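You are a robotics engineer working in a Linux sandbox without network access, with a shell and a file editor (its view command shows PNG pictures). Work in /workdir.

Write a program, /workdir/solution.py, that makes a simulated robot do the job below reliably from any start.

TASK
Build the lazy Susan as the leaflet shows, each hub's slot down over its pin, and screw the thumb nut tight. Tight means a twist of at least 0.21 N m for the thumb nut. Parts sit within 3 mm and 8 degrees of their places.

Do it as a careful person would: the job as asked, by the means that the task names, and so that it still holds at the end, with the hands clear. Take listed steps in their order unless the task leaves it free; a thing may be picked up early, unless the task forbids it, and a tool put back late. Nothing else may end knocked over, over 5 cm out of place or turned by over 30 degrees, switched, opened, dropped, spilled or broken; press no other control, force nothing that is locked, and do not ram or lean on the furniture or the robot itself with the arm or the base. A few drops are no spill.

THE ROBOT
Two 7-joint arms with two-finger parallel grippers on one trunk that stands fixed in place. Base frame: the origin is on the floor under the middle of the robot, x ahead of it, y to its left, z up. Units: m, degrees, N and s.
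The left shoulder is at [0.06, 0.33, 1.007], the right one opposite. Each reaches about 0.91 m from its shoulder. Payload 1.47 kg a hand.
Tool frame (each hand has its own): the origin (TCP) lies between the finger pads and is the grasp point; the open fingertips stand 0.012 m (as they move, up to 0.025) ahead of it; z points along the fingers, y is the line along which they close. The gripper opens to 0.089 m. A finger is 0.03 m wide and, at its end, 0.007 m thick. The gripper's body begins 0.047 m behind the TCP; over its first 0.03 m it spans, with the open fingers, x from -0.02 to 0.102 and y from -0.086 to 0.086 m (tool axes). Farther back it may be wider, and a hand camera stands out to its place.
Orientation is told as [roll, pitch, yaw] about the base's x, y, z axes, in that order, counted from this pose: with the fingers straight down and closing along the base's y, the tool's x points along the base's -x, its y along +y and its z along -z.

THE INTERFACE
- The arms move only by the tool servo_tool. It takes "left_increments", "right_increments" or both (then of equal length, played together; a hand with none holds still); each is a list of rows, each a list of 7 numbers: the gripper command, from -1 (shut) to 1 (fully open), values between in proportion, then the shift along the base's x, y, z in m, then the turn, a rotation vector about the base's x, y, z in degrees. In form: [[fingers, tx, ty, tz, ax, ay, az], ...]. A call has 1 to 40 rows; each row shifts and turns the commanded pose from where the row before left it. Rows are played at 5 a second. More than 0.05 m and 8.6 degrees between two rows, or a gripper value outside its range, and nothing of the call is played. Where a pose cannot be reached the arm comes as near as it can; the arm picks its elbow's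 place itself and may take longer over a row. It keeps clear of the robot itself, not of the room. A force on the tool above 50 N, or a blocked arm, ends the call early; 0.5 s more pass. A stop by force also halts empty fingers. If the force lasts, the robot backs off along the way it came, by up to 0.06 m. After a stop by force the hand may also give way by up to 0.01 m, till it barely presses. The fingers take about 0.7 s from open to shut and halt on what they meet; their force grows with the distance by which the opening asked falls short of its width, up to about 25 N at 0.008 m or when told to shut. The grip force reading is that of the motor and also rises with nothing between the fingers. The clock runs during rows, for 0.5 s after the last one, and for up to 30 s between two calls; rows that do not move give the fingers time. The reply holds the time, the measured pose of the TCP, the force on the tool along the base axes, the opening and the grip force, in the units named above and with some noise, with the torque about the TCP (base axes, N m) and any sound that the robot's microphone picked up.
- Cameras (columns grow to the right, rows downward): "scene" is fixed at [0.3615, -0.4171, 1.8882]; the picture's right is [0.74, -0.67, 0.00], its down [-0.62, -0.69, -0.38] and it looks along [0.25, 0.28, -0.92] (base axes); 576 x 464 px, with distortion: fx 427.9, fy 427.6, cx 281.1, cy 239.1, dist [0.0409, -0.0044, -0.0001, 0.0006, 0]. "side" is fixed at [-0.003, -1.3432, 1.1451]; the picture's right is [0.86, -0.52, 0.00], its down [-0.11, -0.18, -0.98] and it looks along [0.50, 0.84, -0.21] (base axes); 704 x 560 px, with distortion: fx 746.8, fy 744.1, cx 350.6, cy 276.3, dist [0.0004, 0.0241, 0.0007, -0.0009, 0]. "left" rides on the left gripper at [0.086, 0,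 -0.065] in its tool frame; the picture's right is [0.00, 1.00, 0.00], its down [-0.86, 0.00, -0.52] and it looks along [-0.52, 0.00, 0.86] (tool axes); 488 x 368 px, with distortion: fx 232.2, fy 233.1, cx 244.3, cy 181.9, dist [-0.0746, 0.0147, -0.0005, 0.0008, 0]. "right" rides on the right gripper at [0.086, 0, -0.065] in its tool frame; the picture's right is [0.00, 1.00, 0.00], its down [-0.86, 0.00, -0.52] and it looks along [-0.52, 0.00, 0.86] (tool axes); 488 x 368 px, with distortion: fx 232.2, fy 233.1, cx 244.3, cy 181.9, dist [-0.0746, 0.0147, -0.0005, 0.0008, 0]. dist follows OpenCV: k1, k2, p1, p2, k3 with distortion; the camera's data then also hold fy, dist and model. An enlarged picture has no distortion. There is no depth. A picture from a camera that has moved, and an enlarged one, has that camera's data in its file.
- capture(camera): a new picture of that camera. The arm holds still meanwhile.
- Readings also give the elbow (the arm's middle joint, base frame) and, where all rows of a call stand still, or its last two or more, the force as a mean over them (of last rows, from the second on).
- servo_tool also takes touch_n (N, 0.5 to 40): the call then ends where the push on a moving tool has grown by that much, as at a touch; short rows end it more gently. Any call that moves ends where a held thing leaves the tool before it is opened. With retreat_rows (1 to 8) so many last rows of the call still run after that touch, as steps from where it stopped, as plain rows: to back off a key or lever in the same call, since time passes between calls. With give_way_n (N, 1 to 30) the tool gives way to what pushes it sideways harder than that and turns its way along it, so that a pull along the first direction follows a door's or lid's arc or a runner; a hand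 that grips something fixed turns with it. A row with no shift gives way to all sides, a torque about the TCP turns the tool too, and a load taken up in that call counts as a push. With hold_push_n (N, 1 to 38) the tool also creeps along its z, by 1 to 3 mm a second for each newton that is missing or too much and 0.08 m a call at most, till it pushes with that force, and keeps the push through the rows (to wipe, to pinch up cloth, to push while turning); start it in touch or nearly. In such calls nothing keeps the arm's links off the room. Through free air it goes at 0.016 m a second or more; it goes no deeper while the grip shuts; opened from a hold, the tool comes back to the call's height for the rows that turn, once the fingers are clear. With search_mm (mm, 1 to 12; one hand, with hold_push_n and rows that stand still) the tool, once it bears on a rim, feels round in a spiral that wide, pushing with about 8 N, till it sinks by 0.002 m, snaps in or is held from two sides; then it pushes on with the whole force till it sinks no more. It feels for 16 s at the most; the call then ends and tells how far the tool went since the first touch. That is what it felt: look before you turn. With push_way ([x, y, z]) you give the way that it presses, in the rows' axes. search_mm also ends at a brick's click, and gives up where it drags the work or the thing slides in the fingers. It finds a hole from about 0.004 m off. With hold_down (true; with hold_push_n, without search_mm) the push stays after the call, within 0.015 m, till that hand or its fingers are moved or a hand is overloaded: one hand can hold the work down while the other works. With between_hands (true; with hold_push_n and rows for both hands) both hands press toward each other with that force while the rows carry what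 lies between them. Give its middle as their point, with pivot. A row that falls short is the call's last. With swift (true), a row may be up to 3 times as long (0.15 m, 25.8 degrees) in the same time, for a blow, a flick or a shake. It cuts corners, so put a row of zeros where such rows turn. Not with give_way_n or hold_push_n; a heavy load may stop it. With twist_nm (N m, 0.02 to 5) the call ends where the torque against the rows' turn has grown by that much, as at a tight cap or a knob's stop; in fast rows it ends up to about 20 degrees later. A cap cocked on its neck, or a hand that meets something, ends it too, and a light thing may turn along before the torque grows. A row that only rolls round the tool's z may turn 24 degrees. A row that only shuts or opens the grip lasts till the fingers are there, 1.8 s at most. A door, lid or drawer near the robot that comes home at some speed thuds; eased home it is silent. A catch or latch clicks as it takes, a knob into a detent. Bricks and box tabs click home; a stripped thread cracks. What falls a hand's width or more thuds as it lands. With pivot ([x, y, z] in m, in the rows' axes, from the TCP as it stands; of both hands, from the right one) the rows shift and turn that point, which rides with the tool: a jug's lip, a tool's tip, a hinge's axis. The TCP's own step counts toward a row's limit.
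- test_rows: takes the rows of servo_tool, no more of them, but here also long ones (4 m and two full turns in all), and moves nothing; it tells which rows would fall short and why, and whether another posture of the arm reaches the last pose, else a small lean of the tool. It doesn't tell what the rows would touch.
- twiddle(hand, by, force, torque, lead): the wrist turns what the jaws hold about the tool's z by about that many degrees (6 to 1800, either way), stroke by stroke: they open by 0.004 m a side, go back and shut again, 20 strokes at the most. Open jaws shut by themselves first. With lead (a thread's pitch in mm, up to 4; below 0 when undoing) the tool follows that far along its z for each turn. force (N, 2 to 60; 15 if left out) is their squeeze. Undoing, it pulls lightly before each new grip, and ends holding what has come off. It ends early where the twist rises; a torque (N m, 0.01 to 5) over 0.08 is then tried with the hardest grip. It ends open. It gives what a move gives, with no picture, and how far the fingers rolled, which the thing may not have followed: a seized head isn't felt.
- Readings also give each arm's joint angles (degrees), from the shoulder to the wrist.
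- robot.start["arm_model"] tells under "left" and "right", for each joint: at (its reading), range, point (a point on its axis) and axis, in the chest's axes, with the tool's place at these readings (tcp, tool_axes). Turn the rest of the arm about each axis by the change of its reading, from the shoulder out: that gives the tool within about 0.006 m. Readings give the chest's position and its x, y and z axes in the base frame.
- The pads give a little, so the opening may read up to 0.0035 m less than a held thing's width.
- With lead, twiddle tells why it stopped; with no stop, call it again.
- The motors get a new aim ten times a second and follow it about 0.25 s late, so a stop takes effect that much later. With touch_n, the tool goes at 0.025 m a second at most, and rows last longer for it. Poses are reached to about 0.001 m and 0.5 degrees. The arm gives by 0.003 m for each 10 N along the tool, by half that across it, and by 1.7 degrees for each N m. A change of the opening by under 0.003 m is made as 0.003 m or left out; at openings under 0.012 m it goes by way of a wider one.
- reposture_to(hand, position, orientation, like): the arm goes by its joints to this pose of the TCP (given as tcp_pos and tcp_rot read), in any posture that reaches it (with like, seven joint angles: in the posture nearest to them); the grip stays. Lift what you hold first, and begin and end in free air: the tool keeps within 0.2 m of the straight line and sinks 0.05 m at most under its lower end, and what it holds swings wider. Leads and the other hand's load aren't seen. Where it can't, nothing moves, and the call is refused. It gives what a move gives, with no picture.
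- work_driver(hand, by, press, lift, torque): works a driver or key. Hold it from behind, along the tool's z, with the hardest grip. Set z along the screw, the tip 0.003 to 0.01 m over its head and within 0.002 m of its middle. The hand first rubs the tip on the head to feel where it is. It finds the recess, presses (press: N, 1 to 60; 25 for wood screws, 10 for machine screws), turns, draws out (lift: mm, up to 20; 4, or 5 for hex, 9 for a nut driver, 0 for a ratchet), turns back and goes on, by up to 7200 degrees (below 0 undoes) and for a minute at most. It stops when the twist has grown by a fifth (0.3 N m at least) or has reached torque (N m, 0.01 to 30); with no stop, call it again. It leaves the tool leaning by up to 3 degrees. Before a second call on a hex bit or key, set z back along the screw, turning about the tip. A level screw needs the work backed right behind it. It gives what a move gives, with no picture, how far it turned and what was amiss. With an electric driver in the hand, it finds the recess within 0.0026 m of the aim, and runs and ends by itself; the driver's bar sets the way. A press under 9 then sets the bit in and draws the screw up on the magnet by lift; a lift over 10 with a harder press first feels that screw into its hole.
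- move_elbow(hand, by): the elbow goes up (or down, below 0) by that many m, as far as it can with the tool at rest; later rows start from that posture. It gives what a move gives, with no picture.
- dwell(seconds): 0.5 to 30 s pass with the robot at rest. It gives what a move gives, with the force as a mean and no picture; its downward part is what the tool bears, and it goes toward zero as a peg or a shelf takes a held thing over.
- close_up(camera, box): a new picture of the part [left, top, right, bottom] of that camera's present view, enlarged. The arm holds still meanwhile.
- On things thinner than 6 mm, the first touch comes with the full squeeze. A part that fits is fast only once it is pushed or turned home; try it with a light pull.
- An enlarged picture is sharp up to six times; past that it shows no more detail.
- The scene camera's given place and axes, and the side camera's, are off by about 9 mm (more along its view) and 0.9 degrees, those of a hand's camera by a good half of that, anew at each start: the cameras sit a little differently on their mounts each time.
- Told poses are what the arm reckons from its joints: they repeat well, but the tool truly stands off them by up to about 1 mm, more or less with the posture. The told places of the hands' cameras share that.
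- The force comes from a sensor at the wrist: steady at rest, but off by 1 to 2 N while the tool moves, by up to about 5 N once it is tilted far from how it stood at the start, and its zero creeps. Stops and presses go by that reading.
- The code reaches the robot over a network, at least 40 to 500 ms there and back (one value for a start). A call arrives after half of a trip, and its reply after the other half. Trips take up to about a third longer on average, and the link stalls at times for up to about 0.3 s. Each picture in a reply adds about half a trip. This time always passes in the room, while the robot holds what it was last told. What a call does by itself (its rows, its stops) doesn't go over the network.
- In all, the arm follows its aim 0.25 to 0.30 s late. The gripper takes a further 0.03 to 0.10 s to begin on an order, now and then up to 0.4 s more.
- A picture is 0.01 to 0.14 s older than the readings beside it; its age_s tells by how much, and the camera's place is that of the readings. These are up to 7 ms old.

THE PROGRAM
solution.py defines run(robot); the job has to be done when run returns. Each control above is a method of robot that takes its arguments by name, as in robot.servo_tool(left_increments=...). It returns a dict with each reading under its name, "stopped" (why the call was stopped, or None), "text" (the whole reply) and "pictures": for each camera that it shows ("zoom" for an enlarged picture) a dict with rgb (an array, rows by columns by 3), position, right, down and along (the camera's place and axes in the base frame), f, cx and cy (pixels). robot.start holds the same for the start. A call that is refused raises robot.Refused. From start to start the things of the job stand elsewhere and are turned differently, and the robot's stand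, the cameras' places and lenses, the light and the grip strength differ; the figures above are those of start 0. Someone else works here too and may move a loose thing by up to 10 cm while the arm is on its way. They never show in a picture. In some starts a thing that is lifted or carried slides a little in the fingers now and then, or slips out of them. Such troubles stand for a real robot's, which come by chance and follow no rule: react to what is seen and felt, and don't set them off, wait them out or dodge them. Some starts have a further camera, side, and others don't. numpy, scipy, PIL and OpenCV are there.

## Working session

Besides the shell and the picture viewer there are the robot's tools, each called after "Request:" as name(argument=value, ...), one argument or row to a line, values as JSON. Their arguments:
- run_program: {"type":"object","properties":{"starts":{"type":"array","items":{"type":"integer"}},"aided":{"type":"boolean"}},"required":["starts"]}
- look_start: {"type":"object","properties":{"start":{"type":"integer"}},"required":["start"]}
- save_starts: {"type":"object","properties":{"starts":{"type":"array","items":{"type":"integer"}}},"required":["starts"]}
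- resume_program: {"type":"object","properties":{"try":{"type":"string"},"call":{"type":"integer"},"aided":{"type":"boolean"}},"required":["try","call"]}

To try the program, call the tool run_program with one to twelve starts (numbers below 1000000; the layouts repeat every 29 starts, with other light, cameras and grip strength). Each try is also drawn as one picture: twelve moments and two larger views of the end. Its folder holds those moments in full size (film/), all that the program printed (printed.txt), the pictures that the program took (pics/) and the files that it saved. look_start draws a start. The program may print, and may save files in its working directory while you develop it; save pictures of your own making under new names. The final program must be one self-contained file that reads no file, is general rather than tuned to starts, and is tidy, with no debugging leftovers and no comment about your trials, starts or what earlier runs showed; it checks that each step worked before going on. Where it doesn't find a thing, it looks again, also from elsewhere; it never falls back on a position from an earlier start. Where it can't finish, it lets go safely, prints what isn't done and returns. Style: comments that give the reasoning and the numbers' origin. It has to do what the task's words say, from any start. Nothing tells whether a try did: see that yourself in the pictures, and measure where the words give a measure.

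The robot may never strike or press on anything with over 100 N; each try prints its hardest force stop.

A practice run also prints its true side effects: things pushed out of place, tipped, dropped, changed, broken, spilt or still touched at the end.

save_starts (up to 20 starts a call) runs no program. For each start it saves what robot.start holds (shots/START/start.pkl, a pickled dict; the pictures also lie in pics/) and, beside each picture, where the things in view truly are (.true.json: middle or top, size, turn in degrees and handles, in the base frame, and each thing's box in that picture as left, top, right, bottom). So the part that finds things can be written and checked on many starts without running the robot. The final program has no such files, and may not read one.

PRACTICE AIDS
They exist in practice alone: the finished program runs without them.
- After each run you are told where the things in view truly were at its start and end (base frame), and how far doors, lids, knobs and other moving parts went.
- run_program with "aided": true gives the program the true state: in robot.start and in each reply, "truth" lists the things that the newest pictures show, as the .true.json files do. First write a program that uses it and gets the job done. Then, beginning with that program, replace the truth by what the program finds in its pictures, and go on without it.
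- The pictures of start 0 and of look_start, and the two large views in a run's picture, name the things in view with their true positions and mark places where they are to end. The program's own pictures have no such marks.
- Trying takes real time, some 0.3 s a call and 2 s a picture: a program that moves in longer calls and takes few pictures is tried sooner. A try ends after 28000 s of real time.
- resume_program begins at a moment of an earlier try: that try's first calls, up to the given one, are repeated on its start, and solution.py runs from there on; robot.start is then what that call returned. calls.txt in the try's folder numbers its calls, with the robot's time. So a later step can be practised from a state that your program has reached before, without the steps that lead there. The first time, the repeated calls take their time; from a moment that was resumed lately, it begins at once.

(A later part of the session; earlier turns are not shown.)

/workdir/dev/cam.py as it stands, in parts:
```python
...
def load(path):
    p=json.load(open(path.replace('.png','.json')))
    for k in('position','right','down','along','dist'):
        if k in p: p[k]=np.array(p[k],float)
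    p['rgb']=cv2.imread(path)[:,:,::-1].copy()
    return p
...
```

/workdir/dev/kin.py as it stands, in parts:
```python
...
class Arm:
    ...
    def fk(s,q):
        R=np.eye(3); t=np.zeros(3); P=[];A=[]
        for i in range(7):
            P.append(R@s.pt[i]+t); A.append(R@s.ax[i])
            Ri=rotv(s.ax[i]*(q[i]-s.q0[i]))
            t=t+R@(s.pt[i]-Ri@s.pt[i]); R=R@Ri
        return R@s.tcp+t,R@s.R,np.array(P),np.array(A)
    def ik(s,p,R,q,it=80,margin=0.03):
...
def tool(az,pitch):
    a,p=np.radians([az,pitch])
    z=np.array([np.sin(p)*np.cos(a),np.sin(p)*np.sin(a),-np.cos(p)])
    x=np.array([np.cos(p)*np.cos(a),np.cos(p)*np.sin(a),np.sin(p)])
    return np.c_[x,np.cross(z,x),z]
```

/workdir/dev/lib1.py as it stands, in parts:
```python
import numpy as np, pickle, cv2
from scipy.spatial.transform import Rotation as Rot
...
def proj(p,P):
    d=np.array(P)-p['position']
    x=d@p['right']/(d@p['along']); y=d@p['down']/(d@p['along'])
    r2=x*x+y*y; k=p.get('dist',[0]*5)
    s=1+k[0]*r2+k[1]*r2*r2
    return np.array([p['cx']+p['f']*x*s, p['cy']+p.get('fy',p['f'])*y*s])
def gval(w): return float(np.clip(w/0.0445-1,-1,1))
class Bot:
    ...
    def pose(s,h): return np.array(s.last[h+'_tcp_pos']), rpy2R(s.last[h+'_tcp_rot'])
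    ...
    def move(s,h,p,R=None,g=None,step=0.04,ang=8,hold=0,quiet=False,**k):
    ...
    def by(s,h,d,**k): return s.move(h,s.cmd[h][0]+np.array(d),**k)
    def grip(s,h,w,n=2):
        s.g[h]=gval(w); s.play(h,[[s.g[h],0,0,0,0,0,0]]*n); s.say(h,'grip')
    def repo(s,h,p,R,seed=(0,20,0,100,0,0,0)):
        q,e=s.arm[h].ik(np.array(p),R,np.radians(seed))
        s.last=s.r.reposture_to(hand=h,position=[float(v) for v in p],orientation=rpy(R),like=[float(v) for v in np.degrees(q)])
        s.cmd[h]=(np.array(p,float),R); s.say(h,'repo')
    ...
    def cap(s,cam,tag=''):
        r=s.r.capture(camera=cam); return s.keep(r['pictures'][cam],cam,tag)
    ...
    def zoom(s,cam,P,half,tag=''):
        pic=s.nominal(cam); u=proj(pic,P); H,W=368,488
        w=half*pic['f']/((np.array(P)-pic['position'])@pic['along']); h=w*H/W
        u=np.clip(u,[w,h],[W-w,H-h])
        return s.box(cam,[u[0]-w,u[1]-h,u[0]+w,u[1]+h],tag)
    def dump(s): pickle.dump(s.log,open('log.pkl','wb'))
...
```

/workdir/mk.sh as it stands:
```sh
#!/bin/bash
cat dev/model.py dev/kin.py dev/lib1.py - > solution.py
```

View /workdir/pics/a.png

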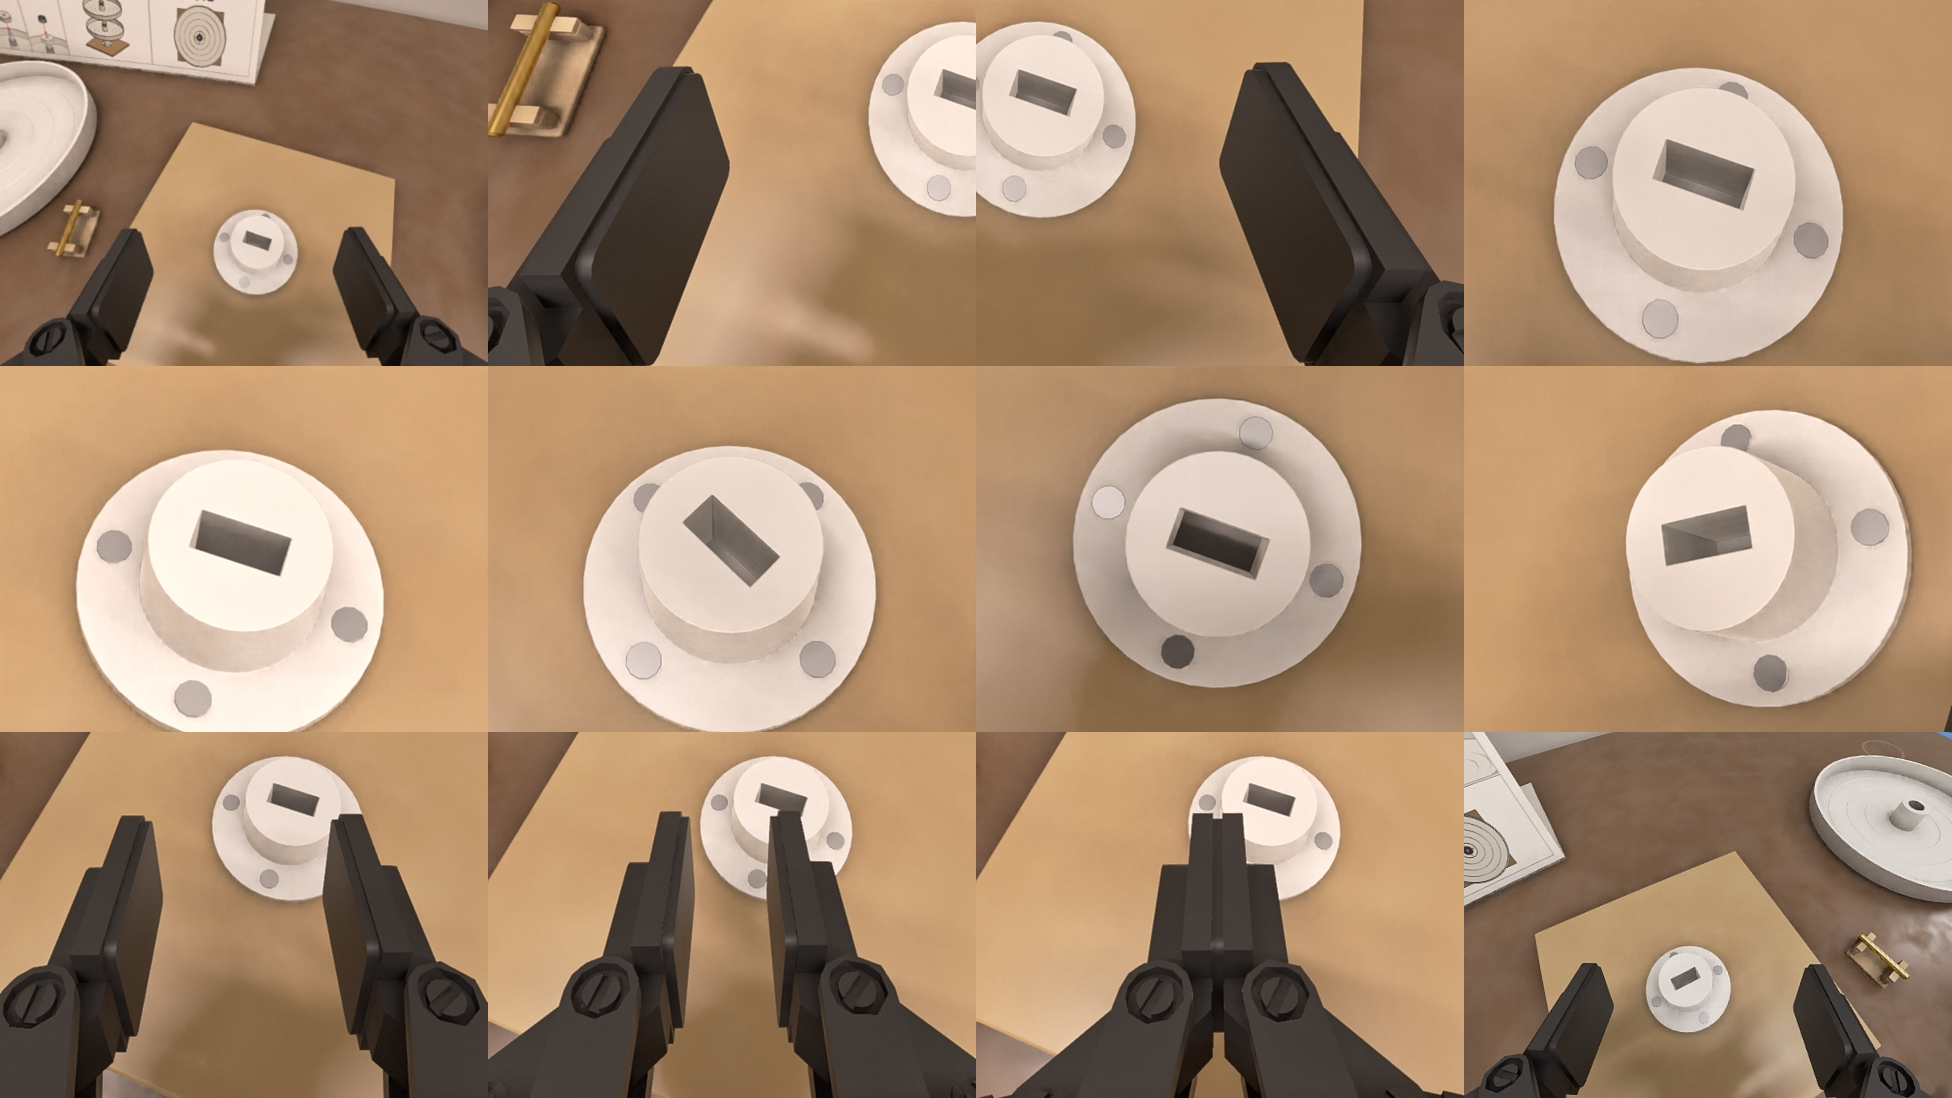

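```bash
cd /workdir && sed -i "s/^import numpy as np, pickle, cv2/import numpy as np, pickle, cv2, builtins\nLOG=open('log.txt','w')\ndef print(*a): builtins.print(*a,file=LOG,flush=True)/" dev/lib1.py && ./mk.sh <<'E'
def run(robot):
    b=Bot(robot)
    h='right'
    b.repo('right',[0.55,-0.30,1.0],tool(0,60))
    b.move(h,[0.70,-0.1,0.85],tool(0,60))
    D=[]
    def rec(tag): D.append((tag,b.cmd[h][0].copy(),b.pose(h)[0],b.last[h+'_tcp_rot'],b.last[h+'_joint angles']))
    for ax in range(3):
        for s in [1]*20+[-1]*20:
            d=np.zeros(3); d[ax]=s*0.0002; b.by(h,d,quiet=True); rec(ax)
    for k in range(4):
        b.last=robot.dwell(seconds=3); rec(3)
    p0=b.cmd[h][0].copy(); rng=np.random.default_rng(0)
    for k in range(12):
        b.move(h,p0+[-0.01,0,0],quiet=True); b.move(h,p0,quiet=True); rec(4)
    for k in range(12):
        d=rng.normal(size=3); b.move(h,p0+0.01*d/np.linalg.norm(d),quiet=True); b.move(h,p0,quiet=True); rec(5)
    pickle.dump(D,open('D.pkl','wb'))
E
```

```text
(no output)
```

Request:
resume_program(
  try="006_start7",
  call=1,
)

```text
start 7: the program ran to its end; ended at 194 s after 174 calls; force stops 0; side effects: none; picture: runs/007_start7/film.png
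truly, at the start (base frame, m): carousel base middle [0.737, -0.105, 0.761], turned -92.0 degrees; carousel pole middle [0.558, -0.1, 0.759], turned 5.0 degrees; shelf pin middle [0.703, 0.054, 0.757], turned -76.0 degrees; shelf hub middle [0.569, 0.124, 0.751], turned -102.0 degrees; bearing ring middle [0.56, 0.191, 0.744], turned -76.0 degrees; carousel shelf middle [0.755, 0.225, 0.755], turned -90.0 degrees; shelf collar middle [0.582, 0.265, 0.747], turned -96.0 degrees; shelf pin middle [0.674, -0.264, 0.757], turned -82.0 degrees; shelf hub middle [0.57, -0.314, 0.751], turned -103.0 degrees; bearing ring middle [0.595, -0.383, 0.744], turned -70.0 degrees; carousel shelf middle [0.784, -0.453, 0.755], turned -81.0 degrees; shelf collar middle [0.542, -0.489, 0.747], turned -88.0 degrees; pivot plate middle [0.574, 0.392, 0.746], turned -112.0 degrees; thumb nut middle [0.581, -0.59, 0.747], turned -67.0 degrees; pole rest middle [0.559, -0.099, 0.749], turned -85.0 degrees; pin rest middle [0.674, -0.263, 0.748], turned -82.0 degrees
truly, at the end (base frame, m): carousel base middle [0.737, -0.105, 0.761], turned -92.0 degrees; carousel pole middle [0.558, -0.1, 0.759], turned 5.0 degrees; shelf pin middle [0.703, 0.054, 0.757], turned -76.0 degrees; shelf hub middle [0.569, 0.124, 0.751], turned -102.0 degrees; bearing ring middle [0.56, 0.191, 0.744], turned -76.0 degrees; carousel shelf middle [0.755, 0.225, 0.755], turned -90.0 degrees; shelf collar middle [0.582, 0.265, 0.747], turned -96.0 degrees; shelf pin middle [0.674, -0.264, 0.757], turned -82.0 degrees; shelf hub middle [0.57, -0.314, 0.751], turned -103.0 degrees; bearing ring middle [0.595, -0.383, 0.744], turned -70.0 degrees; carousel shelf middle [0.784, -0.453, 0.755], turned -81.0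 degrees; shelf collar middle [0.542, -0.489, 0.747], turned -88.0 degrees; pivot plate middle [0.574, 0.392, 0.746], turned -112.0 degrees; thumb nut middle [0.581, -0.59, 0.747], turned -67.0 degrees; pole rest middle [0.559, -0.099, 0.749], turned -85.0 degrees; pin rest middle [0.703, 0.054, 0.748], turned -76.0 degrees
```

```bash
cd /workdir && python3 -c "import matplotlib; print(matplotlib.__version__)"; python3 - <<'E'
import pickle,numpy as np
D=pickle.load(open('/workdir/runs/007_start7/D.pkl','rb'))
p0=np.array([0.70,-0.1,0.85]); last=None
for t,c,m,r,q in D:
    if t>=3 or last is None or np.abs(m-last).max()>0.00025:
        print(t,np.round((c-p0)*1e3,1),np.round((m-p0)*1e3,1),r,q)
        last=m
E
```

```text
0 [0.2 0.  0. ] [-0.9  0.1 -0.5] [-0.3, 60.0, 179.7] [35.1, 44.2, -1.8, 108.3, 49.3, -38.3, -22.6]
0 [0.4 0.  0. ] [ 0.3 -0.1 -0.6] [-0.3, 60.0, 179.8] [35.1, 44.4, -1.9, 108.1, 49.3, -38.2, -22.6]
0 [1.4 0.  0. ] [ 1.3 -0.3 -0.4] [-0.3, 60.0, 179.8] [35.1, 44.5, -1.9, 107.9, 49.4, -38.1, -22.7]
0 [2.4 0.  0. ] [ 2.3  0.  -0.5] [-0.3, 60.0, 179.8] [35.1, 44.6, -2.0, 107.7, 49.4, -37.9, -22.8]
0 [3.4 0.  0. ] [ 3.3  0.1 -0.7] [-0.3, 60.0, 179.8] [35.1, 44.7, -2.1, 107.4, 49.4, -37.8, -22.9]
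0 [3. 0. 0.] [ 2.4 -0.1 -0.4] [-0.3, 60.0, 179.8] [35.1, 44.5, -2.0, 107.7, 49.4, -38.0, -22.8]
0 [2. 0. 0.] [ 1.2  0.1 -0.2] [-0.3, 60.0, 179.8] [35.1, 44.4, -1.9, 107.9, 49.3, -38.1, -22.7]
0 [1. 0. 0.] [ 0.4  0.1 -0.2] [-0.3, 60.0, 179.8] [35.1, 44.3, -1.9, 108.1, 49.3, -38.2, -22.6]
0 [0. 0. 0.] [-0.9 -0.1 -0.5] [-0.3, 60.0, 179.8] [35.1, 44.2, -1.8, 108.4, 49.2, -38.3, -22.5]
1 [0.  0.6 0. ] [-0.7  1.2 -0.4] [-0.3, 60.0, 179.7] [35.3, 44.3, -1.9, 108.2, 49.5, -38.3, -22.7]
1 [0.  1.6 0. ] [-0.6  2.  -0.3] [-0.3, 60.0, 179.8] [35.5, 44.4, -1.9, 108.0, 49.7, -38.2, -22.8]
1 [0.  2.6 0. ] [-0.7  3.3 -0.4] [-0.3, 60.0, 179.8] [35.6, 44.5, -2.0, 107.8, 50.0, -38.2, -23.0]
1 [0.  3.6 0. ] [-0.9  3.9 -0.4] [-0.3, 60.0, 179.8] [35.8, 44.5, -2.1, 107.7, 50.2, -38.1, -23.1]
1 [0.  3.2 0. ] [-0.8  3.  -0.4] [-0.3, 60.0, 179.7] [35.6, 44.4, -2.0, 107.8, 50.0, -38.2, -23.0]
1 [0.  2.2 0. ] [-0.7  1.8 -0.2] [-0.3, 60.0, 179.7] [35.5, 44.4, -1.9, 108.0, 49.8, -38.2, -22.8]
1 [0.  1.2 0. ] [-0.6  1.2 -0.3] [-0.3, 60.0, 179.7] [35.3, 44.3, -1.9, 108.2, 49.5, -38.3, -22.7]
1 [0.  0.2 0. ] [-0.7 -0.1 -0.2] [-0.3, 60.0, 179.8] [35.1, 44.2, -1.9, 108.4, 49.3, -38.3, -22.5]
2 [0.  0.  0.8] [-0.5  0.1  0.7] [-0.3, 60.0, 179.7] [35.2, 44.1, -1.9, 108.4, 49.4, -38.2, -22.7]
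2 [0.  0.  1.8] [-0.7  0.1  1.8] [-0.3, 60.0, 179.7] [35.3, 43.9, -2.0, 108.4, 49.5, -38.1, -22.8]
2 [0.  0.  2.8] [-0.8  0.1  2.9] [-0.3, 60.0, 179.8] [35.3, 43.8, -2.0, 108.4, 49.7, -38.0, -22.9]
2 [0.  0.  3.8] [-0.5  0.1  3.7] [-0.3, 60.0, 179.8] [35.4, 43.6, -2.1, 108.5, 49.8, -37.9, -23.0]
2 [0.  0.  3.4] [-0.7  0.2  2.9] [-0.3, 60.0, 179.7] [35.3, 43.8, -2.0, 108.4, 49.7, -38.0, -22.9]
2 [0.  0.  2.4] [-0.5  0.1  1.8] [-0.3, 60.0, 179.7] [35.3, 43.9, -2.0, 108.4, 49.5, -38.1, -22.8]
2 [0.  0.  1.6] [-0.9  0.   0.7] [-0.2, 60.0, 179.8] [35.2, 44.1, -2.0, 108.4, 49.4, -38.2, -22.7]
2 [0.  0.  0.6] [-0.7 -0.1 -0.2] [-0.3, 60.0, 179.8] [35.2, 44.2, -1.9, 108.4, 49.3, -38.3, -22.5]
3 [0. 0. 0.] [-0.6 -0.1 -0.1] [-0.3, 60.0, 179.8] [35.2, 44.2, -1.9, 108.4, 49.3, -38.3, -22.5]
3 [0. 0. 0.] [-0.6 -0.1 -0.1] [-0.3, 60.0, 179.8] [35.2, 44.2, -1.9, 108.4, 49.3, -38.3, -22.5]
3 [0. 0. 0.] [-0.6 -0.1 -0.1] [-0.3, 60.0, 179.8] [35.2, 44.2, -1.9, 108.4, 49.3, -38.3, -22.5]
3 [0. 0. 0.] [-0.6 -0.1 -0.1] [-0.3, 60.0, 179.8] [35.2, 44.2, -1.9, 108.4, 49.3, -38.3, -22.5]
4 [0. 0. 0.] [-0.5  0.5  0.2] [-0.4, 60.1, 179.7] [35.3, 44.2, -2.0, 108.3, 49.4, -38.2, -22.5]
4 [0. 0. 0.] [ 0.  -0.2  0.1] [-0.3, 60.1, 179.7] [35.3, 44.2, -2.1, 108.3, 49.3, -38.2, -22.5]
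4 [0. 0. 0.] [-0.2 -0.4 -0.3] [-0.3, 60.1, 179.7] [35.3, 44.2, -2.1, 108.3, 49.2, -38.2, -22.4]
4 [0. 0. 0.] [-0.1 -0.5  0. ] [-0.3, 60.0, 179.7] [34.3, 44.2, -0.8, 108.1, 49.5, -38.6, -23.4]
4 [0. 0. 0.] [-0.3 -0.1 -0.1] [-0.3, 60.0, 179.7] [34.4, 44.3, -0.9, 108.1, 49.6, -38.6, -23.4]
4 [0. 0. 0.] [-0.3  0.1 -0.6] [-0.3, 60.0, 179.7] [34.4, 44.3, -1.0, 108.2, 49.5, -38.6, -23.2]
4 [0. 0. 0.] [-0.5  0.1 -0.5] [-0.3, 60.0, 179.7] [34.5, 44.3, -1.1, 108.2, 49.5, -38.6, -23.2]
4 [0. 0. 0.] [-0.8 -0.1 -0.5] [-0.3, 60.0, 179.7] [34.5, 44.3, -1.1, 108.3, 49.4, -38.6, -23.0]
4 [0. 0. 0.] [-0.2 -0.5 -0.2] [-0.3, 60.0, 179.7] [34.6, 44.2, -1.2, 108.2, 49.4, -38.5, -23.0]
4 [0. 0. 0.] [-0.3 -0.4 -0.2] [-0.3, 60.0, 179.7] [34.6, 44.2, -1.3, 108.3, 49.4, -38.5, -23.0]
4 [0. 0. 0.] [-0.7  0.2 -0.3] [-0.3, 60.0, 179.7] [34.8, 44.2, -1.4, 108.2, 49.5, -38.5, -22.9]
4 [0. 0. 0.] [-0.6  0.1 -0.2] [-0.4, 60.0, 179.7] [34.8, 44.2, -1.4, 108.3, 49.4, -38.5, -22.9]
5 [0. 0. 0.] [-0.4 -0.5  0. ] [-0.3, 60.1, 179.7] [34.8, 44.3, -1.5, 108.2, 49.3, -38.4, -22.8]
5 [0. 0. 0.] [-0.1 -0.4 -0.3] [-0.3, 60.1, 179.7] [34.9, 44.3, -1.6, 108.3, 49.3, -38.4, -22.7]
5 [0. 0. 0.] [-0.5  0.3 -0.2] [-0.4, 60.1, 179.7] [35.0, 44.3, -1.6, 108.2, 49.3, -38.3, -22.7]
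5 [0. 0. 0.] [-0.6  0.  -0.3] [-0.3, 60.1, 179.7] [35.0, 44.3, -1.7, 108.3, 49.3, -38.4, -22.6]
5 [0. 0. 0.] [-0.8  0.2 -0.3] [-0.3, 60.0, 179.7] [35.1, 44.2, -1.8, 108.3, 49.4, -38.3, -22.7]
5 [0. 0. 0.] [-0.7 -0.2 -0.3] [-0.3, 60.0, 179.7] [35.1, 44.2, -1.8, 108.3, 49.3, -38.3, -22.6]
5 [0. 0. 0.] [-0.5  0.5 -0.6] [-0.3, 60.0, 179.7] [35.2, 44.3, -1.9, 108.3, 49.3, -38.2, -22.5]
5 [0. 0. 0.] [-0.6  0.   0. ] [-0.3, 60.1, 179.7] [33.9, 44.2, -0.3, 108.1, 49.6, -38.8, -23.7]
5 [0. 0. 0.] [-0.8  0.3  0. ] [-0.3, 60.0, 179.8] [34.0, 44.2, -0.4, 108.2, 49.5, -38.8, -23.6]
5 [0. 0. 0.] [-0.8  0.3 -0.1] [-0.3, 60.0, 179.7] [34.1, 44.2, -0.5, 108.2, 49.6, -38.8, -23.6]
5 [0. 0. 0.] [-0.2  0.1 -0.4] [-0.3, 60.0, 179.7] [34.2, 44.3, -0.6, 108.0, 49.6, -38.7, -23.6]
5 [0. 0. 0.] [-0.7  1.2 -0.2] [-0.3, 60.1, 179.7] [34.3, 44.3, -0.7, 108.0, 49.7, -38.7, -23.6]Traceback (most recent call last):
  File "<string>", line 1, in <module>
    import matplotlib; print(matplotlib.__version__)
    ^^^^^^^^^^^^^^^^^
ModuleNotFoundError: No module named 'matplotlib'
```

```bash
cd /workdir && cat > dev/vis.py <<'E'
import numpy as np, cv2, pickle
from scipy.spatial.transform import Rotation as Rot
from scipy.optimize import least_squares
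np.set_printoptions(precision=4,suppress=True,linewidth=200)
def rotv(v):
    a=np.linalg.norm(v)
    if a<1e-12: return np.eye(3)
    k=np.asarray(v)/a; K=np.array([[0,-k[2],k[1]],[k[2],0,-k[0]],[-k[1],k[0],0]])
    return np.eye(3)+np.sin(a)*K+(1-np.cos(a))*K@K
CAM_AT=np.array([0.086,0,-0.065])
_s,_c=0.5168,0.8561
CAM_AX=np.array([[0,1,0],[-_c,0,-_s],[-_s,0,_c]])   # rows right, down, along in tool axes
class View:
    def __init__(s,pic,mount=None):
        s.pic=pic; s.rgb=pic['rgb']; s.img=cv2.GaussianBlur(pic['rgb'].astype(np.float32),(0,0),0.8)
        s.f=np.array([pic['f'],pic.get('fy',pic['f'])]); s.c=np.array([pic['cx'],pic['cy']])
        s.dist=np.array(pic.get('dist',np.zeros(5)),float)
        s.pos=np.array(pic['position'],float); A=np.array([pic['right'],pic['down'],pic['along']],float)
        u,_,v=np.linalg.svd(A); s.ax=u@v
        s.R=s.ax.T@CAM_AX; s.p=s.pos-s.R@CAM_AT
        if mount is not None: s.mount(mount)
    def mount(s,m):
        s.pos=s.p+s.R@(CAM_AT+m[:3]); s.ax=CAM_AX@rotv(m[3:6]).T@s.R.T
    def project(s,P):
        q=(np.asarray(P)-s.pos)@s.ax.T; xy=q[...,:2]/q[...,2:]
        x,y=xy[...,0],xy[...,1]; r2=x*x+y*y; k1,k2,p1,p2,k3=s.dist
        k=1+r2*(k1+r2*(k2+r2*k3))
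        return np.stack([x*k+2*p1*x*y+p2*(r2+2*x*x),y*k+p1*(r2+2*y*y)+2*p2*x*y],-1)*s.f+s.c
    def sample(s,uv):
        uv=uv.astype(np.float32); sh=uv.shape[:-1]
        return cv2.remap(s.img,uv[...,0].reshape(sh[0],-1),uv[...,1].reshape(sh[0],-1),cv2.INTER_LINEAR,borderMode=cv2.BORDER_REPLICATE).reshape(*sh,3)
    def edges(s,P,T,reach):
        uv=s.project(P); t=s.project(P+1e-4*T)-uv; t/=np.linalg.norm(t,axis=1)[:,None]+1e-12
        n=np.c_[t[:,1],-t[:,0]]
        off=np.arange(-reach-1.5,reach+1.51,0.5)
        g=uv[:,None,None]+off[None,:,None,None]*n[:,None,None]+np.arange(-2,2.1,1)[None,None,:,None]*t[:,None,None]
        prof=s.sample(g).mean(2); d=np.linalg.norm(prof[:,2:]-prof[:,:-2],axis=2); o=off[1:-1]
        pk=(d[:,1:-1]>=d[:,2:])&(d[:,1:-1]>d[:,:-2])
        sc=pk*np.minimum(d[:,1:-1],25)*np.exp(-0.5*(o[1:-1]/(0.8*reach+0.5))**2)
        i=sc.argmax(1)+1; r=np.arange(len(P)); a,b,c=d[r,i-1],d[r,i],d[r,i+1]
        x=o[i]+0.25*(a-c)/np.minimum(a-2*b+c,-1e-6)
        H,W=s.img.shape[:2]
        ok=(sc.max(1)>2)&(uv[:,0]>3)&(uv[:,0]<W-4)&(uv[:,1]>3)&(uv[:,1]<H-4)
        return uv+x[:,None]*n,n,ok*np.minimum(b/10,1)
def circle(c,r,n=60,R=np.eye(3)):
    a=(np.arange(n)+0.5)*2*np.pi/n; z=np.zeros(n)
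    return c+r*np.c_[np.cos(a),np.sin(a),z]@R.T, np.c_[-np.sin(a),np.cos(a),z]@R.T
def seg(a,b,n=10):
    a,b=np.array(a,float),np.array(b,float); t=((np.arange(n)+0.5)/n)[:,None]
    return a+t*(b-a),np.tile((b-a)/np.linalg.norm(b-a),(n,1))
def join(*parts): return np.vstack([p[0] for p in parts]),np.vstack([p[1] for p in parts])
def fit(views,model,x0,reaches=(12,6,3,2),prior=None,scale=None):
    # model(x,view)->(P,T); may change the view's mount
    x=np.array(x0,float)
    for reach in reaches:
        obs=[v.edges(*model(x,v),reach) for v in views]
        def res(x):
            r=[w*((v.project(model(x,v)[0])-e)*n).sum(1) for v,(e,n,w) in zip(views,obs)]
            if prior is not None: r.append(prior(x))
            return np.concatenate(r)
        sol=least_squares(res,x,loss='cauchy',f_scale=max(0.4,reach/5),x_scale=scale if scale is not None else 1e-3,max_nfev=15)
        x=sol.x
    out=[]
    for v,(e,n,w) in zip(views,obs):
        r=((v.project(model(x,v)[0])-e)*n).sum(1); out.append((np.mean((np.abs(r)<1)&(w>0.3)),np.median(np.abs(r[w>0.3])) if (w>0.3).any() else 9))
    return x,np.array(out)
def draw(v,P,im=None,col=(0,255,0),S=2):
    if im is None: im=cv2.resize(v.rgb,None,fx=S,fy=S,interpolation=cv2.INTER_CUBIC)
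    for u in v.project(P):
        if np.all(np.abs(u)<5000): cv2.circle(im,(int((u[0]+.5)*S*16-8),int((u[1]+.5)*S*16-8)),20,col,-1,cv2.LINE_AA,4)
    return im
def sheet(ims,cols,path,w=None):
    w=w or ims[0].shape[1]; h=int(w*0.76)
    ims=[cv2.resize(i,(w,h),interpolation=cv2.INTER_AREA) for i in ims]
    while len(ims)%cols: ims.append(ims[0]*0)
    cv2.imwrite(path,np.vstack([np.hstack(ims[r:r+cols]) for r in range(0,len(ims),cols)])[:,:,::-1])
E
cat > dev/cal1.py <<'E'
from vis import *
L=pickle.load(open('/workdir/runs/006_start7/log.pkl','rb'))
def rz(a): return rotv([0,0,a])
def socket(c,yaw,a=0.0096,b=0.0044,r=0.019,rf=0.035,zf=-0.026):
    R=rz(yaw); q=[c+R@[sx*b,sy*a,0] for sx,sy in((1,1),(-1,1),(-1,-1),(1,-1))]
    return join(*[seg(q[i]*.9+q[(i+1)%4]*.1,q[(i+1)%4]*.9+q[i]*.1,12) for i in range(4)],circle(c,r,40))
M={}
for h in('right','left'):
    V=[View(p) for p in L if p['cam']==h and p['tag']=='mv']
    # per-view coarse: darkest blob
    obs=[]
    for v in V:
        g=v.img.mean(2); m=(cv2.GaussianBlur(g,(0,0),3)<0.72*cv2.medianBlur(g.astype(np.uint8),121))&(v.img[...,0]-v.img[...,2]<45)
        n,lab,st,cen=cv2.connectedComponentsWithStats(m.astype(np.uint8))
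        k=1+np.argmin([np.linalg.norm(cen[i]-[244,186])+(1e3 if st[i,4]<1200 else 0) for i in range(1,n)]); obs.append(cen[k])
    def res(x):
        r=[]
        for v,o in zip(V,obs): v.mount(x[:6]); r+=list(v.project(x[6:9])-o)
        return np.r_[r,x[:3]/0.005,x[3:6]/0.01]
    x=least_squares(res,np.r_[np.zeros(6),0.737,-0.105,0.782],loss='cauchy',f_scale=3,x_scale=1e-3).x
    print(h,x*1e3)
    def model(x,v):
        v.mount(x[:6]); return socket(x[6:9],x[9],*x[10:13])
    x,q=fit(V,model,np.r_[x,np.radians(-2),0.0096,0.0044,0.019],reaches=(10,6,4,3,3))
    print(h,'mount mm',x[:3]*1e3,'deg',np.degrees(x[3:6]),'c',x[6:9],np.degrees(x[9]),x[10:]*1e3); print(q.T)
    M[h]=x
    for v in V:
        v.mount(x[:6])
        y,q=fit([v],lambda y,v:socket(y[:3],y[3],*x[10:13]),x[6:10],reaches=(5,3,2))
        print('   ',np.round((y[:3]-x[6:9])*1e3,2),np.round(np.degrees(y[3]),2),q[0])
pickle.dump(M,open('/workdir/dev/M7.pkl','wb'))
E
cd dev && python3 cal1.py
```

```text
right [  -4.0968    0.3015    2.0564   -5.756     0.1589    4.0861  737.8658 -104.6207  780.2878]
right mount mm [-3.6975  0.6996  0.9664] deg [-0.3726  0.0587  0.2434] c [ 0.7376 -0.1051  0.7814] -2.049669330613206 [ 9.7351  4.4175 18.8773]
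[[0.9318 0.1023 0.9886 0.9659 0.9659 0.9773 0.4545 0.2727 0.5    0.125  1.    ]
 [0.1879 1.0294 0.1067 0.1803 0.2262 0.3716 1.3851 2.5206 1.0021 1.8432 0.0896]]
    [-0.02  0.07 -0.07] -2.0 [0.9773 0.1716]
    [-0.33 -0.27 -0.67] 3.27 [0.1705 0.0579]
    [-0.06 -0.1   0.25] -2.09 [1.     0.0663]
    [-0.16 -0.05  0.24] -2.11 [0.9773 0.1531]
    [ 0.12  0.01 -0.27] -2.08 [0.9659 0.1983]
    [ 0.1   0.02 -0.28] -1.99 [0.9773 0.1776]
    [ 0.35 -0.16  0.43] -2.12 [1.     0.1576]
    [-0.39 -0.1  -0.85] -2.13 [0.9432 0.1917]
    [-0.12  0.32 -0.15] -1.98 [1.     0.1092]
    [ 0.2  -0.7   0.73] -2.27 [0.9773 0.075 ]
    [-0.05 -0.02  0.09] -2.04 [1.     0.1398]
left [  -2.7062    3.3995    4.6893    5.0519   -5.1976   -1.1048  736.4693 -107.0481  781.1634]
left mount mm [-1.8569  3.0582  4.1148] deg [ 0.2921 -0.3403 -0.0563] c [ 0.7368 -0.1067  0.7818] -2.1405895076458807 [ 9.7458  4.4187 18.8407]
[[0.9432 0.5909 0.125  0.9318 0.9318 0.7273 0.4318 0.9545 0.625  0.4886 0.9318]
 [0.3289 0.8611 0.5373 0.1539 0.2098 0.5066 1.1702 0.3679 0.7739 1.095  0.217 ]]
    [ 0.   -0.1  -0.22] -2.09 [0.9773 0.1298]
    [-0.14 -0.1   0.32] -2.04 [0.9773 0.1035]
    [-0.2  -0.13  0.28] 15.0 [0.1591 0.3513]
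    [-0.22  0.01  0.29] -2.13 [0.9432 0.1028]
    [0.01 0.02 0.05] -2.1 [0.9205 0.1639]
    [ 0.2  -0.01 -0.04] -2.1 [0.9773 0.2076]
    [-0.22  0.09 -0.79] -2.17 [0.9659 0.1653]
    [ 0.04  0.08 -0.02] -2.04 [0.9773 0.0901]
    [-0.04  0.25 -0.11] -1.98 [1.    0.122]
    [-0.06 -0.35  0.11] -2.1 [0.9773 0.1282]
    [ 0.09 -0.12 -0.24] -2.16 [0.9659 0.136 ]
```

```bash
cd /workdir/dev && cat > cal2.py <<'E'
from vis import *
L=pickle.load(open('/workdir/runs/006_start7/log.pkl','rb')); M=pickle.load(open('M7.pkl','rb'))
def finger(w,x):
    a,tip,t,b,tip2,st,t2,b2=x; out=[]
    for s in(1,-1):
        out+=[seg([-a,s*w,tip-0.034],[-a,s*w,tip-0.005],20),seg([-0.011,s*w,tip],[0.010,s*w,tip],14),
              seg([b,s*(w+t),tip-0.016],[b,s*(w+t),tip-0.005],10),seg([b,s*(w+0.003),tip2],[b,s*(w+t-0.001),tip2],4)]
    return join(*out)
ims=[]
for h in('right','left'):
    for tags in(('fl','fr'),('f0.044',),('f0.02',)):
        V=[View(p,M[h][:6]) for p in L if p['cam']==h and p['tag'] in tags]
        w=V[0].pic['state'][h+'_opening']/2
        tip={'fl':0.012,'f0.044':0.0225,'f0.02':0.0245}[tags[0]]
        def model(x,v):
            P,T=finger(w,np.r_[x[:3],0.015,x[3],0,0,0]); return P@v.R.T+v.p,T@v.R.T
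        x,q=fit(V,model,[0.015,tip,0.0075,tip-0.001],reaches=(12,8,5,3,2))
        print(h,w,x*1e3,q.ravel())
        if h=='right':
            for v in V:
                v2=View(v.pic,M[h][:6]); v2.rgb=(255*(v.rgb/255.)**0.6).astype(np.uint8); ims.append(draw(v2,model(x,v)[0]))
sheet(ims,2,'/workdir/pics/a.png',900)
E
python3 cal2.py
```

```text
right 0.0444 [14.8924 10.3828  7.49    9.9107] [0.5    0.2371 0.5    0.5931]
right 0.02185 [14.5432 21.5406  7.292  21.4113] [1.     0.2406]
right 0.0098 [13.6571 22.2669  7.2194 22.8664] [1.     0.2757]
left 0.0444 [14.8308 11.7628  7.5751 11.4599] [0.5    0.1845 0.3958 0.8228]
left 0.02185 [14.717  23.07    7.3932 23.0121] [1.     0.3141]
left 0.0098 [14.3975 24.2598  7.2904 24.4216] [1.     0.3623]
```

View /workdir/pics/a.png

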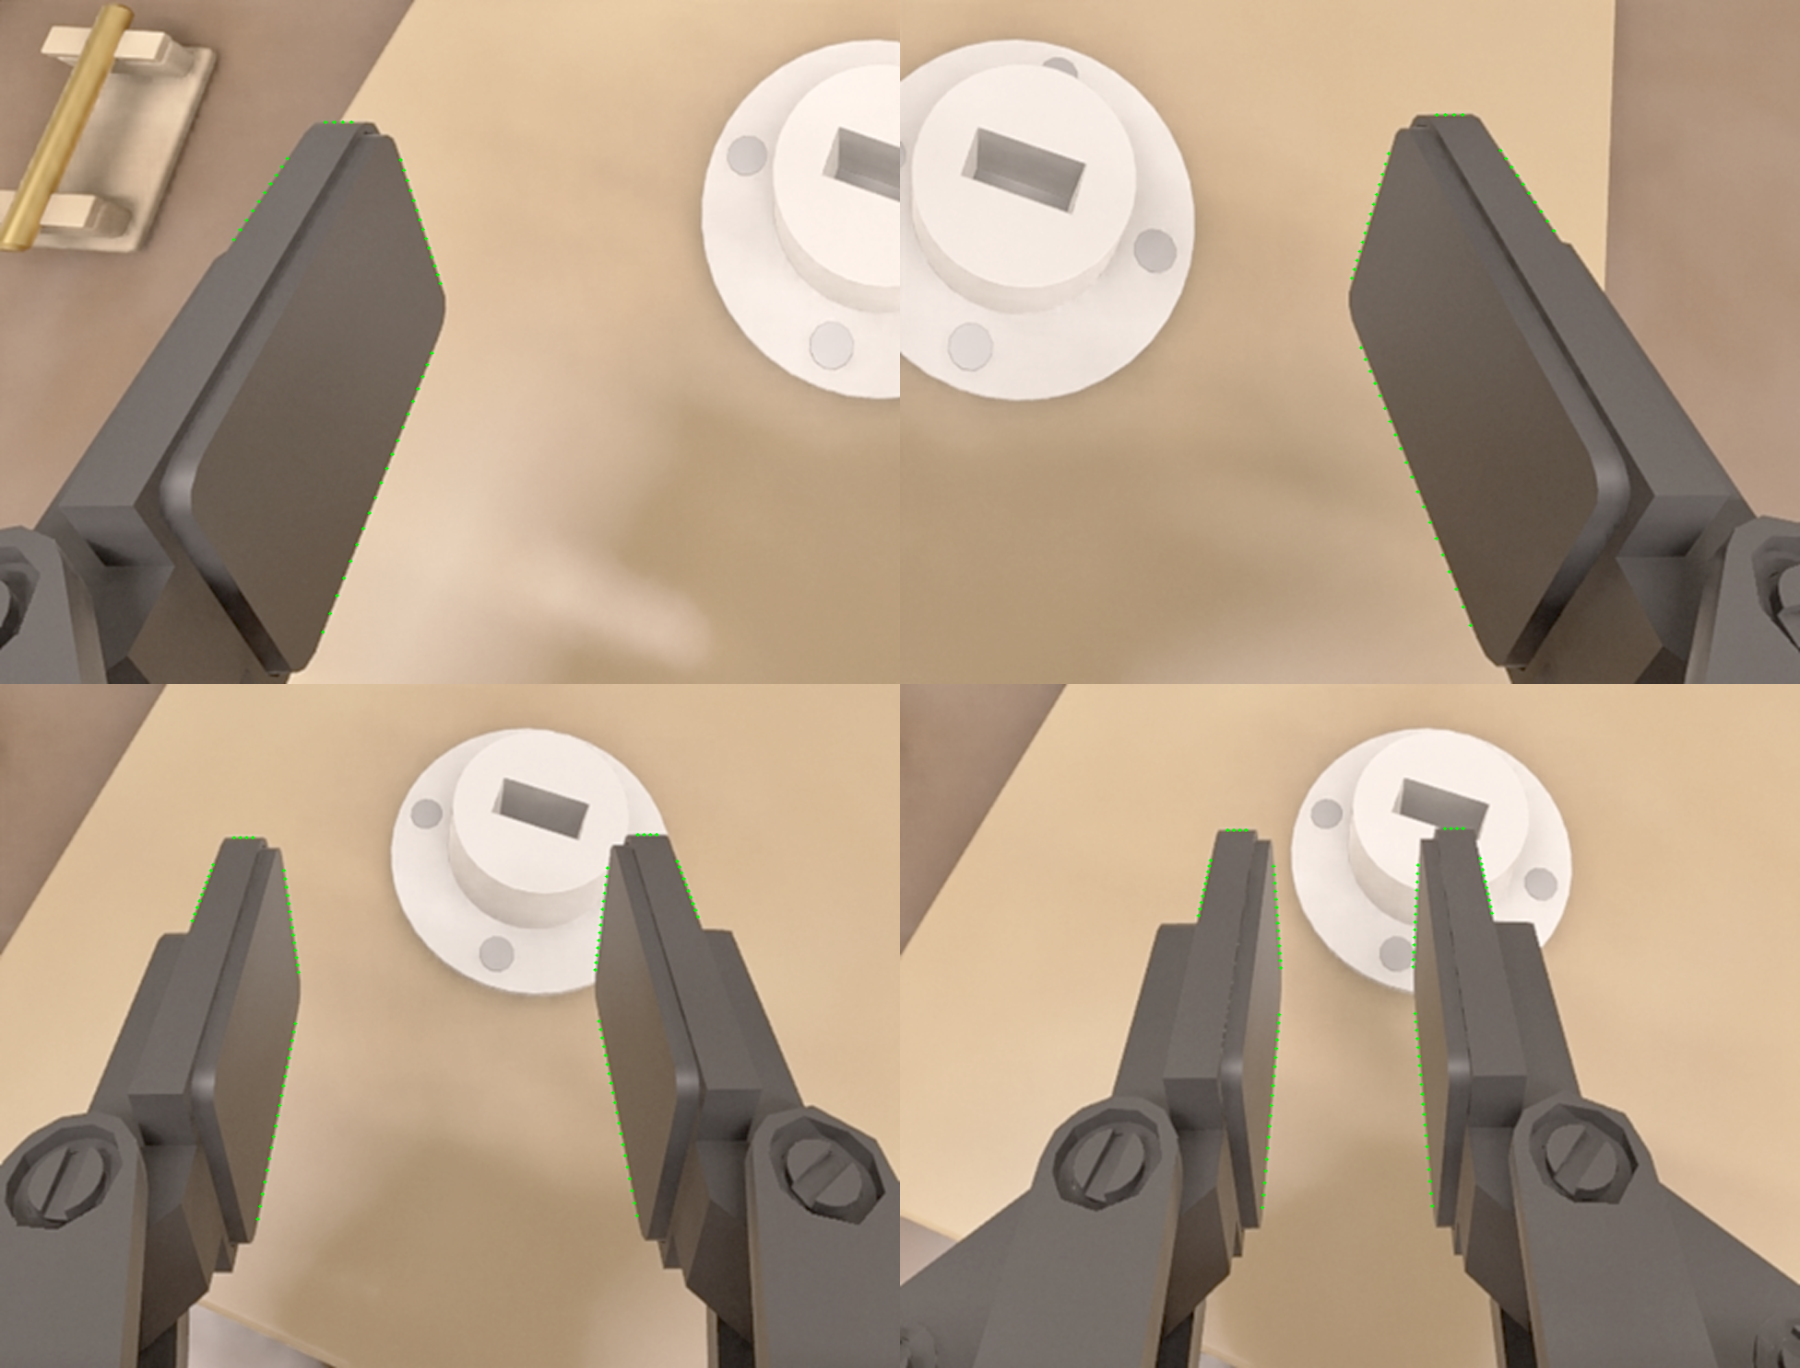

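```bash
cd /workdir && python3 - <<'E'
import sys; sys.path.insert(0,'/workdir/dev')
from kin import *
import pickle,json
np.set_printoptions(precision=0,suppress=True,linewidth=200)
st=pickle.load(open('/workdir/shots/0/start.pkl','rb'))
A={h:Arm(st,h) for h in('left','right')}
def rz(d): return rotv(np.radians([0,0,d]))
def show(h,p,R,seeds):
    for s in seeds:
        q,e=A[h].ik(np.array(p),R,np.radians(s),it=200)
        P=A[h].fk(q)[2]
        print(h,p,np.degrees(q),'err %.4f'%e,'elbow %.2f %.2f %.2f'%tuple(P[3]),'wrist %.2f %.2f %.2f'%tuple(P[4]))
f=np.radians(20)
z=np.array([-np.sin(f),0,-np.cos(f)]); x=np.array([0,-1.,0]); R=np.c_[x,np.cross(z,x),z]
show('right',[0.565,-0.1,0.775],R,[[20,30,0,100,0,50,-90],[20,30,0,100,0,50,90]])
for b,az in(((0.737,-0.105),68),((0.802,-0.106),72),((0.782,-0.096),79),((0.766,-0.099),56)):
    R=tool(az,90)
    show('right',np.r_[b,0.9]-0.017*R[:,2],R,[[-20,60,60,70,0,50,-60],[0,50,0,70,90,50,-90],[0,50,0,70,-90,-50,90]])
E
./mk.sh <<'E'
def run(robot):
    b=Bot(robot); T=robot.start['truth']
    h='right'
    pole=np.array([0.558,-0.1,0.7592]); yaw=5
    f=np.radians(20)
    z=np.array([-np.sin(f),0,-np.cos(f)]); x=np.array([0,-1.,0]); R=rz(yaw)@np.c_[x,np.cross(z,x),z]
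    b.repo(h,pole+[0,0,0.15],R,seed=[20,30,0,100,0,50,-90])
    b.cap(h,'pole')
    b.move(h,pole-0.05*R[:,2],g=gval(0.032))
    b.cap(h,'pole')
    b.move(h,pole-0.018*R[:,2],step=0.005,touch_n=4)
    b.cap(h,'pole')
    b.grip(h,0,3)
    b.cap(h,'pole')
    b.by(h,[0,0,0.03],step=0.01,hold=3)
    b.cap(h,'pole')
    b.by(h,[0,0,0.17],step=0.03,hold=3)
    S=np.array([0.7376,-0.1051,0.782])
    R2=tool(68,90)
    b.repo(h,S+[-0.12,0,0.2]-0.018*R2[:,2],R2,seed=[-20,60,60,70,0,50,-60])
    b.move(h,S+[0,0,0.2]-0.018*R2[:,2],hold=3)
    b.move(h,S+[0,0,0.1355+0.008]-0.018*R2[:,2],step=0.02,hold=3)
    b.cap(h,'hover')
    for p,az,pi in(([0.62,-0.10,0.80],-15,66),([0.70,0.02,0.81],-45,66)):
        b.move('left',np.array(p)+[0,0.02,0.06],tool(az,pi))
        b.move('left',p,tool(az,pi)); b.cap('left','obs'); b.zoom('left',S+[0,0,0.02],0.05,'obs')
    b.dump()
E
```

```text
right [0.565, -0.1, 0.775] [ -21.  103.  109.   78.  -90.  116. -173.] err 0.1996 elbow 0.35 -0.39 0.96 wrist 0.61 -0.16 1.02
right [0.565, -0.1, 0.775] [ 22.  44.  -0.  83.   8.  71. 108.] err 0.0000 elbow 0.29 -0.24 1.18 wrist 0.58 -0.12 1.03
right [ 1. -0.  1.] [ -51.   97.   83.   97.    6.   21. -105.] err 0.0000 elbow 0.28 -0.52 0.96 wrist 0.57 -0.32 0.92
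right [ 1. -0.  1.] [  -7.   48.   10.   91.  102.   71. -142.] err 0.0000 elbow 0.31 -0.35 1.17 wrist 0.59 -0.33 0.96
right [ 1. -0.  1.] [ -5.  95.   9.  18. -92. -71.  66.] err 0.0102 elbow 0.35 -0.35 0.93 wrist 0.69 -0.37 0.87
right [ 1. -0.  1.] [ -36.   96.   83.   69.    8.   39. -104.] err 0.0001 elbow 0.33 -0.46 0.97 wrist 0.65 -0.33 0.92
right [ 1. -0.  1.] [  -5.   63.    8.   64.   95.   73. -129.] err 0.0000 elbow 0.34 -0.35 1.09 wrist 0.66 -0.34 0.95
right [ 1. -0.  1.] [ -4.  86.   8.  33. -90. -73.  60.] err 0.0964 elbow 0.36 -0.34 0.98 wrist 0.69 -0.35 0.88
right [ 1. -0.  1.] [ -34.   95.   81.   65.    8.   48. -103.] err 0.0001 elbow 0.33 -0.45 0.98 wrist 0.66 -0.34 0.92
right [ 1. -0.  1.] [  -5.   66.    8.   60.   90.   79. -126.] err 0.0000 elbow 0.35 -0.35 1.08 wrist 0.67 -0.34 0.94
right [ 1. -0.  1.] [ -3.  88.   5.  29. -90. -78.  63.] err 0.1000 elbow 0.35 -0.34 0.97 wrist 0.70 -0.35 0.88
right [ 1. -0.  1.] [ -48.  103.   87.  100.   -0.    3. -103.] err 0.0000 elbow 0.29 -0.50 0.94 wrist 0.56 -0.28 0.92
right [ 1. -0.  1.] [  -5.   46.   11.   94.  116.   61. -149.] err 0.0002 elbow 0.31 -0.34 1.17 wrist 0.59 -0.30 0.97
right [ 1. -0.  1.] [ -5.  77.   8.  56. -73. -63.  40.] err 0.0001 elbow 0.36 -0.35 1.02 wrist 0.66 -0.35 0.84
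```

Request:
resume_program(
  try="006_start7",
  call=1,
  aided=true,
)

```text
start 7: the program crashed; ended at 21 s after 12 calls; force stops 0; side effects: carousel pole is still touched; picture: runs/008_start7/film.png
truly, at the start (base frame, m): carousel base middle [0.737, -0.105, 0.761], turned -92.0 degrees; carousel pole middle [0.558, -0.1, 0.759], turned 5.0 degrees; shelf pin middle [0.703, 0.054, 0.757], turned -76.0 degrees; shelf hub middle [0.569, 0.124, 0.751], turned -102.0 degrees; bearing ring middle [0.56, 0.191, 0.744], turned -76.0 degrees; carousel shelf middle [0.755, 0.225, 0.755], turned -90.0 degrees; shelf collar middle [0.582, 0.265, 0.747], turned -96.0 degrees; shelf pin middle [0.674, -0.264, 0.757], turned -82.0 degrees; shelf hub middle [0.57, -0.314, 0.751], turned -103.0 degrees; bearing ring middle [0.595, -0.383, 0.744], turned -70.0 degrees; carousel shelf middle [0.784, -0.453, 0.755], turned -81.0 degrees; shelf collar middle [0.542, -0.489, 0.747], turned -88.0 degrees; pivot plate middle [0.574, 0.392, 0.746], turned -112.0 degrees; thumb nut middle [0.581, -0.59, 0.747], turned -67.0 degrees; pole rest middle [0.559, -0.099, 0.749], turned -85.0 degrees; pin rest middle [0.674, -0.263, 0.748], turned -82.0 degrees
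truly, at the end (base frame, m): carousel base middle [0.737, -0.105, 0.761], turned -92.0 degrees; carousel pole middle [0.558, -0.099, 0.959], turned 5.0 degrees; shelf pin middle [0.703, 0.054, 0.757], turned -76.0 degrees; shelf hub middle [0.569, 0.124, 0.751], turned -102.0 degrees; bearing ring middle [0.56, 0.191, 0.744], turned -76.0 degrees; carousel shelf middle [0.755, 0.225, 0.755], turned -90.0 degrees; shelf collar middle [0.582, 0.265, 0.747], turned -96.0 degrees; shelf pin middle [0.674, -0.264, 0.757], turned -82.0 degrees; shelf hub middle [0.57, -0.314, 0.751], turned -103.0 degrees; bearing ring middle [0.595, -0.383, 0.744], turned -70.0 degrees; carousel shelf middle [0.784, -0.453, 0.755], turned -81.0 degrees; shelf collar middle [0.542, -0.489, 0.747], turned -88.0 degrees; pivot plate middle [0.574, 0.392, 0.746], turned -112.0 degrees; thumb nut middle [0.581, -0.59, 0.747], turned -67.0 degrees; pole rest middle [0.558, -0.099, 0.749], turned -85.0 degrees; pin rest middle [0.674, -0.263, 0.748], turned -82.0 degrees
solution.py:128: UserWarning: Gimbal lock detected. Setting third angle to zero since it is not possible to uniquely determine all angles.
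  b.repo(h,S+[-0.12,0,0.2]-0.018*R2[:,2],R2,seed=[-20,60,60,70,0,50,-60])
Traceback (most recent call last):
  File "solution.py", line 128, in run
    b.repo(h,S+[-0.12,0,0.2]-0.018*R2[:,2],R2,seed=[-20,60,60,70,0,50,-60])
    ~~~~~~^^^^^^^^^^^^^^^^^^^^^^^^^^^^^^^^^^^^^^^^^^^^^^^^^^^^^^^^^^^^^^^^^
  File "solution.py", line 89, in repo
    s.last=s.r.reposture_to(hand=h,position=[float(v) for v in p],orientation=rpy(R),like=[float(v) for v in np.degrees(q)])
           ~~~~~~~~~~~~~~~~^^^^^^^^^^^^^^^^^^^^^^^^^^^^^^^^^^^^^^^^^^^^^^^^^^^^^^^^^^^^^^^^^^^^^^^^^^^^^^^^^^^^^^^^^^^^^^^^^
Refused: it found no way there; nothing moved
```

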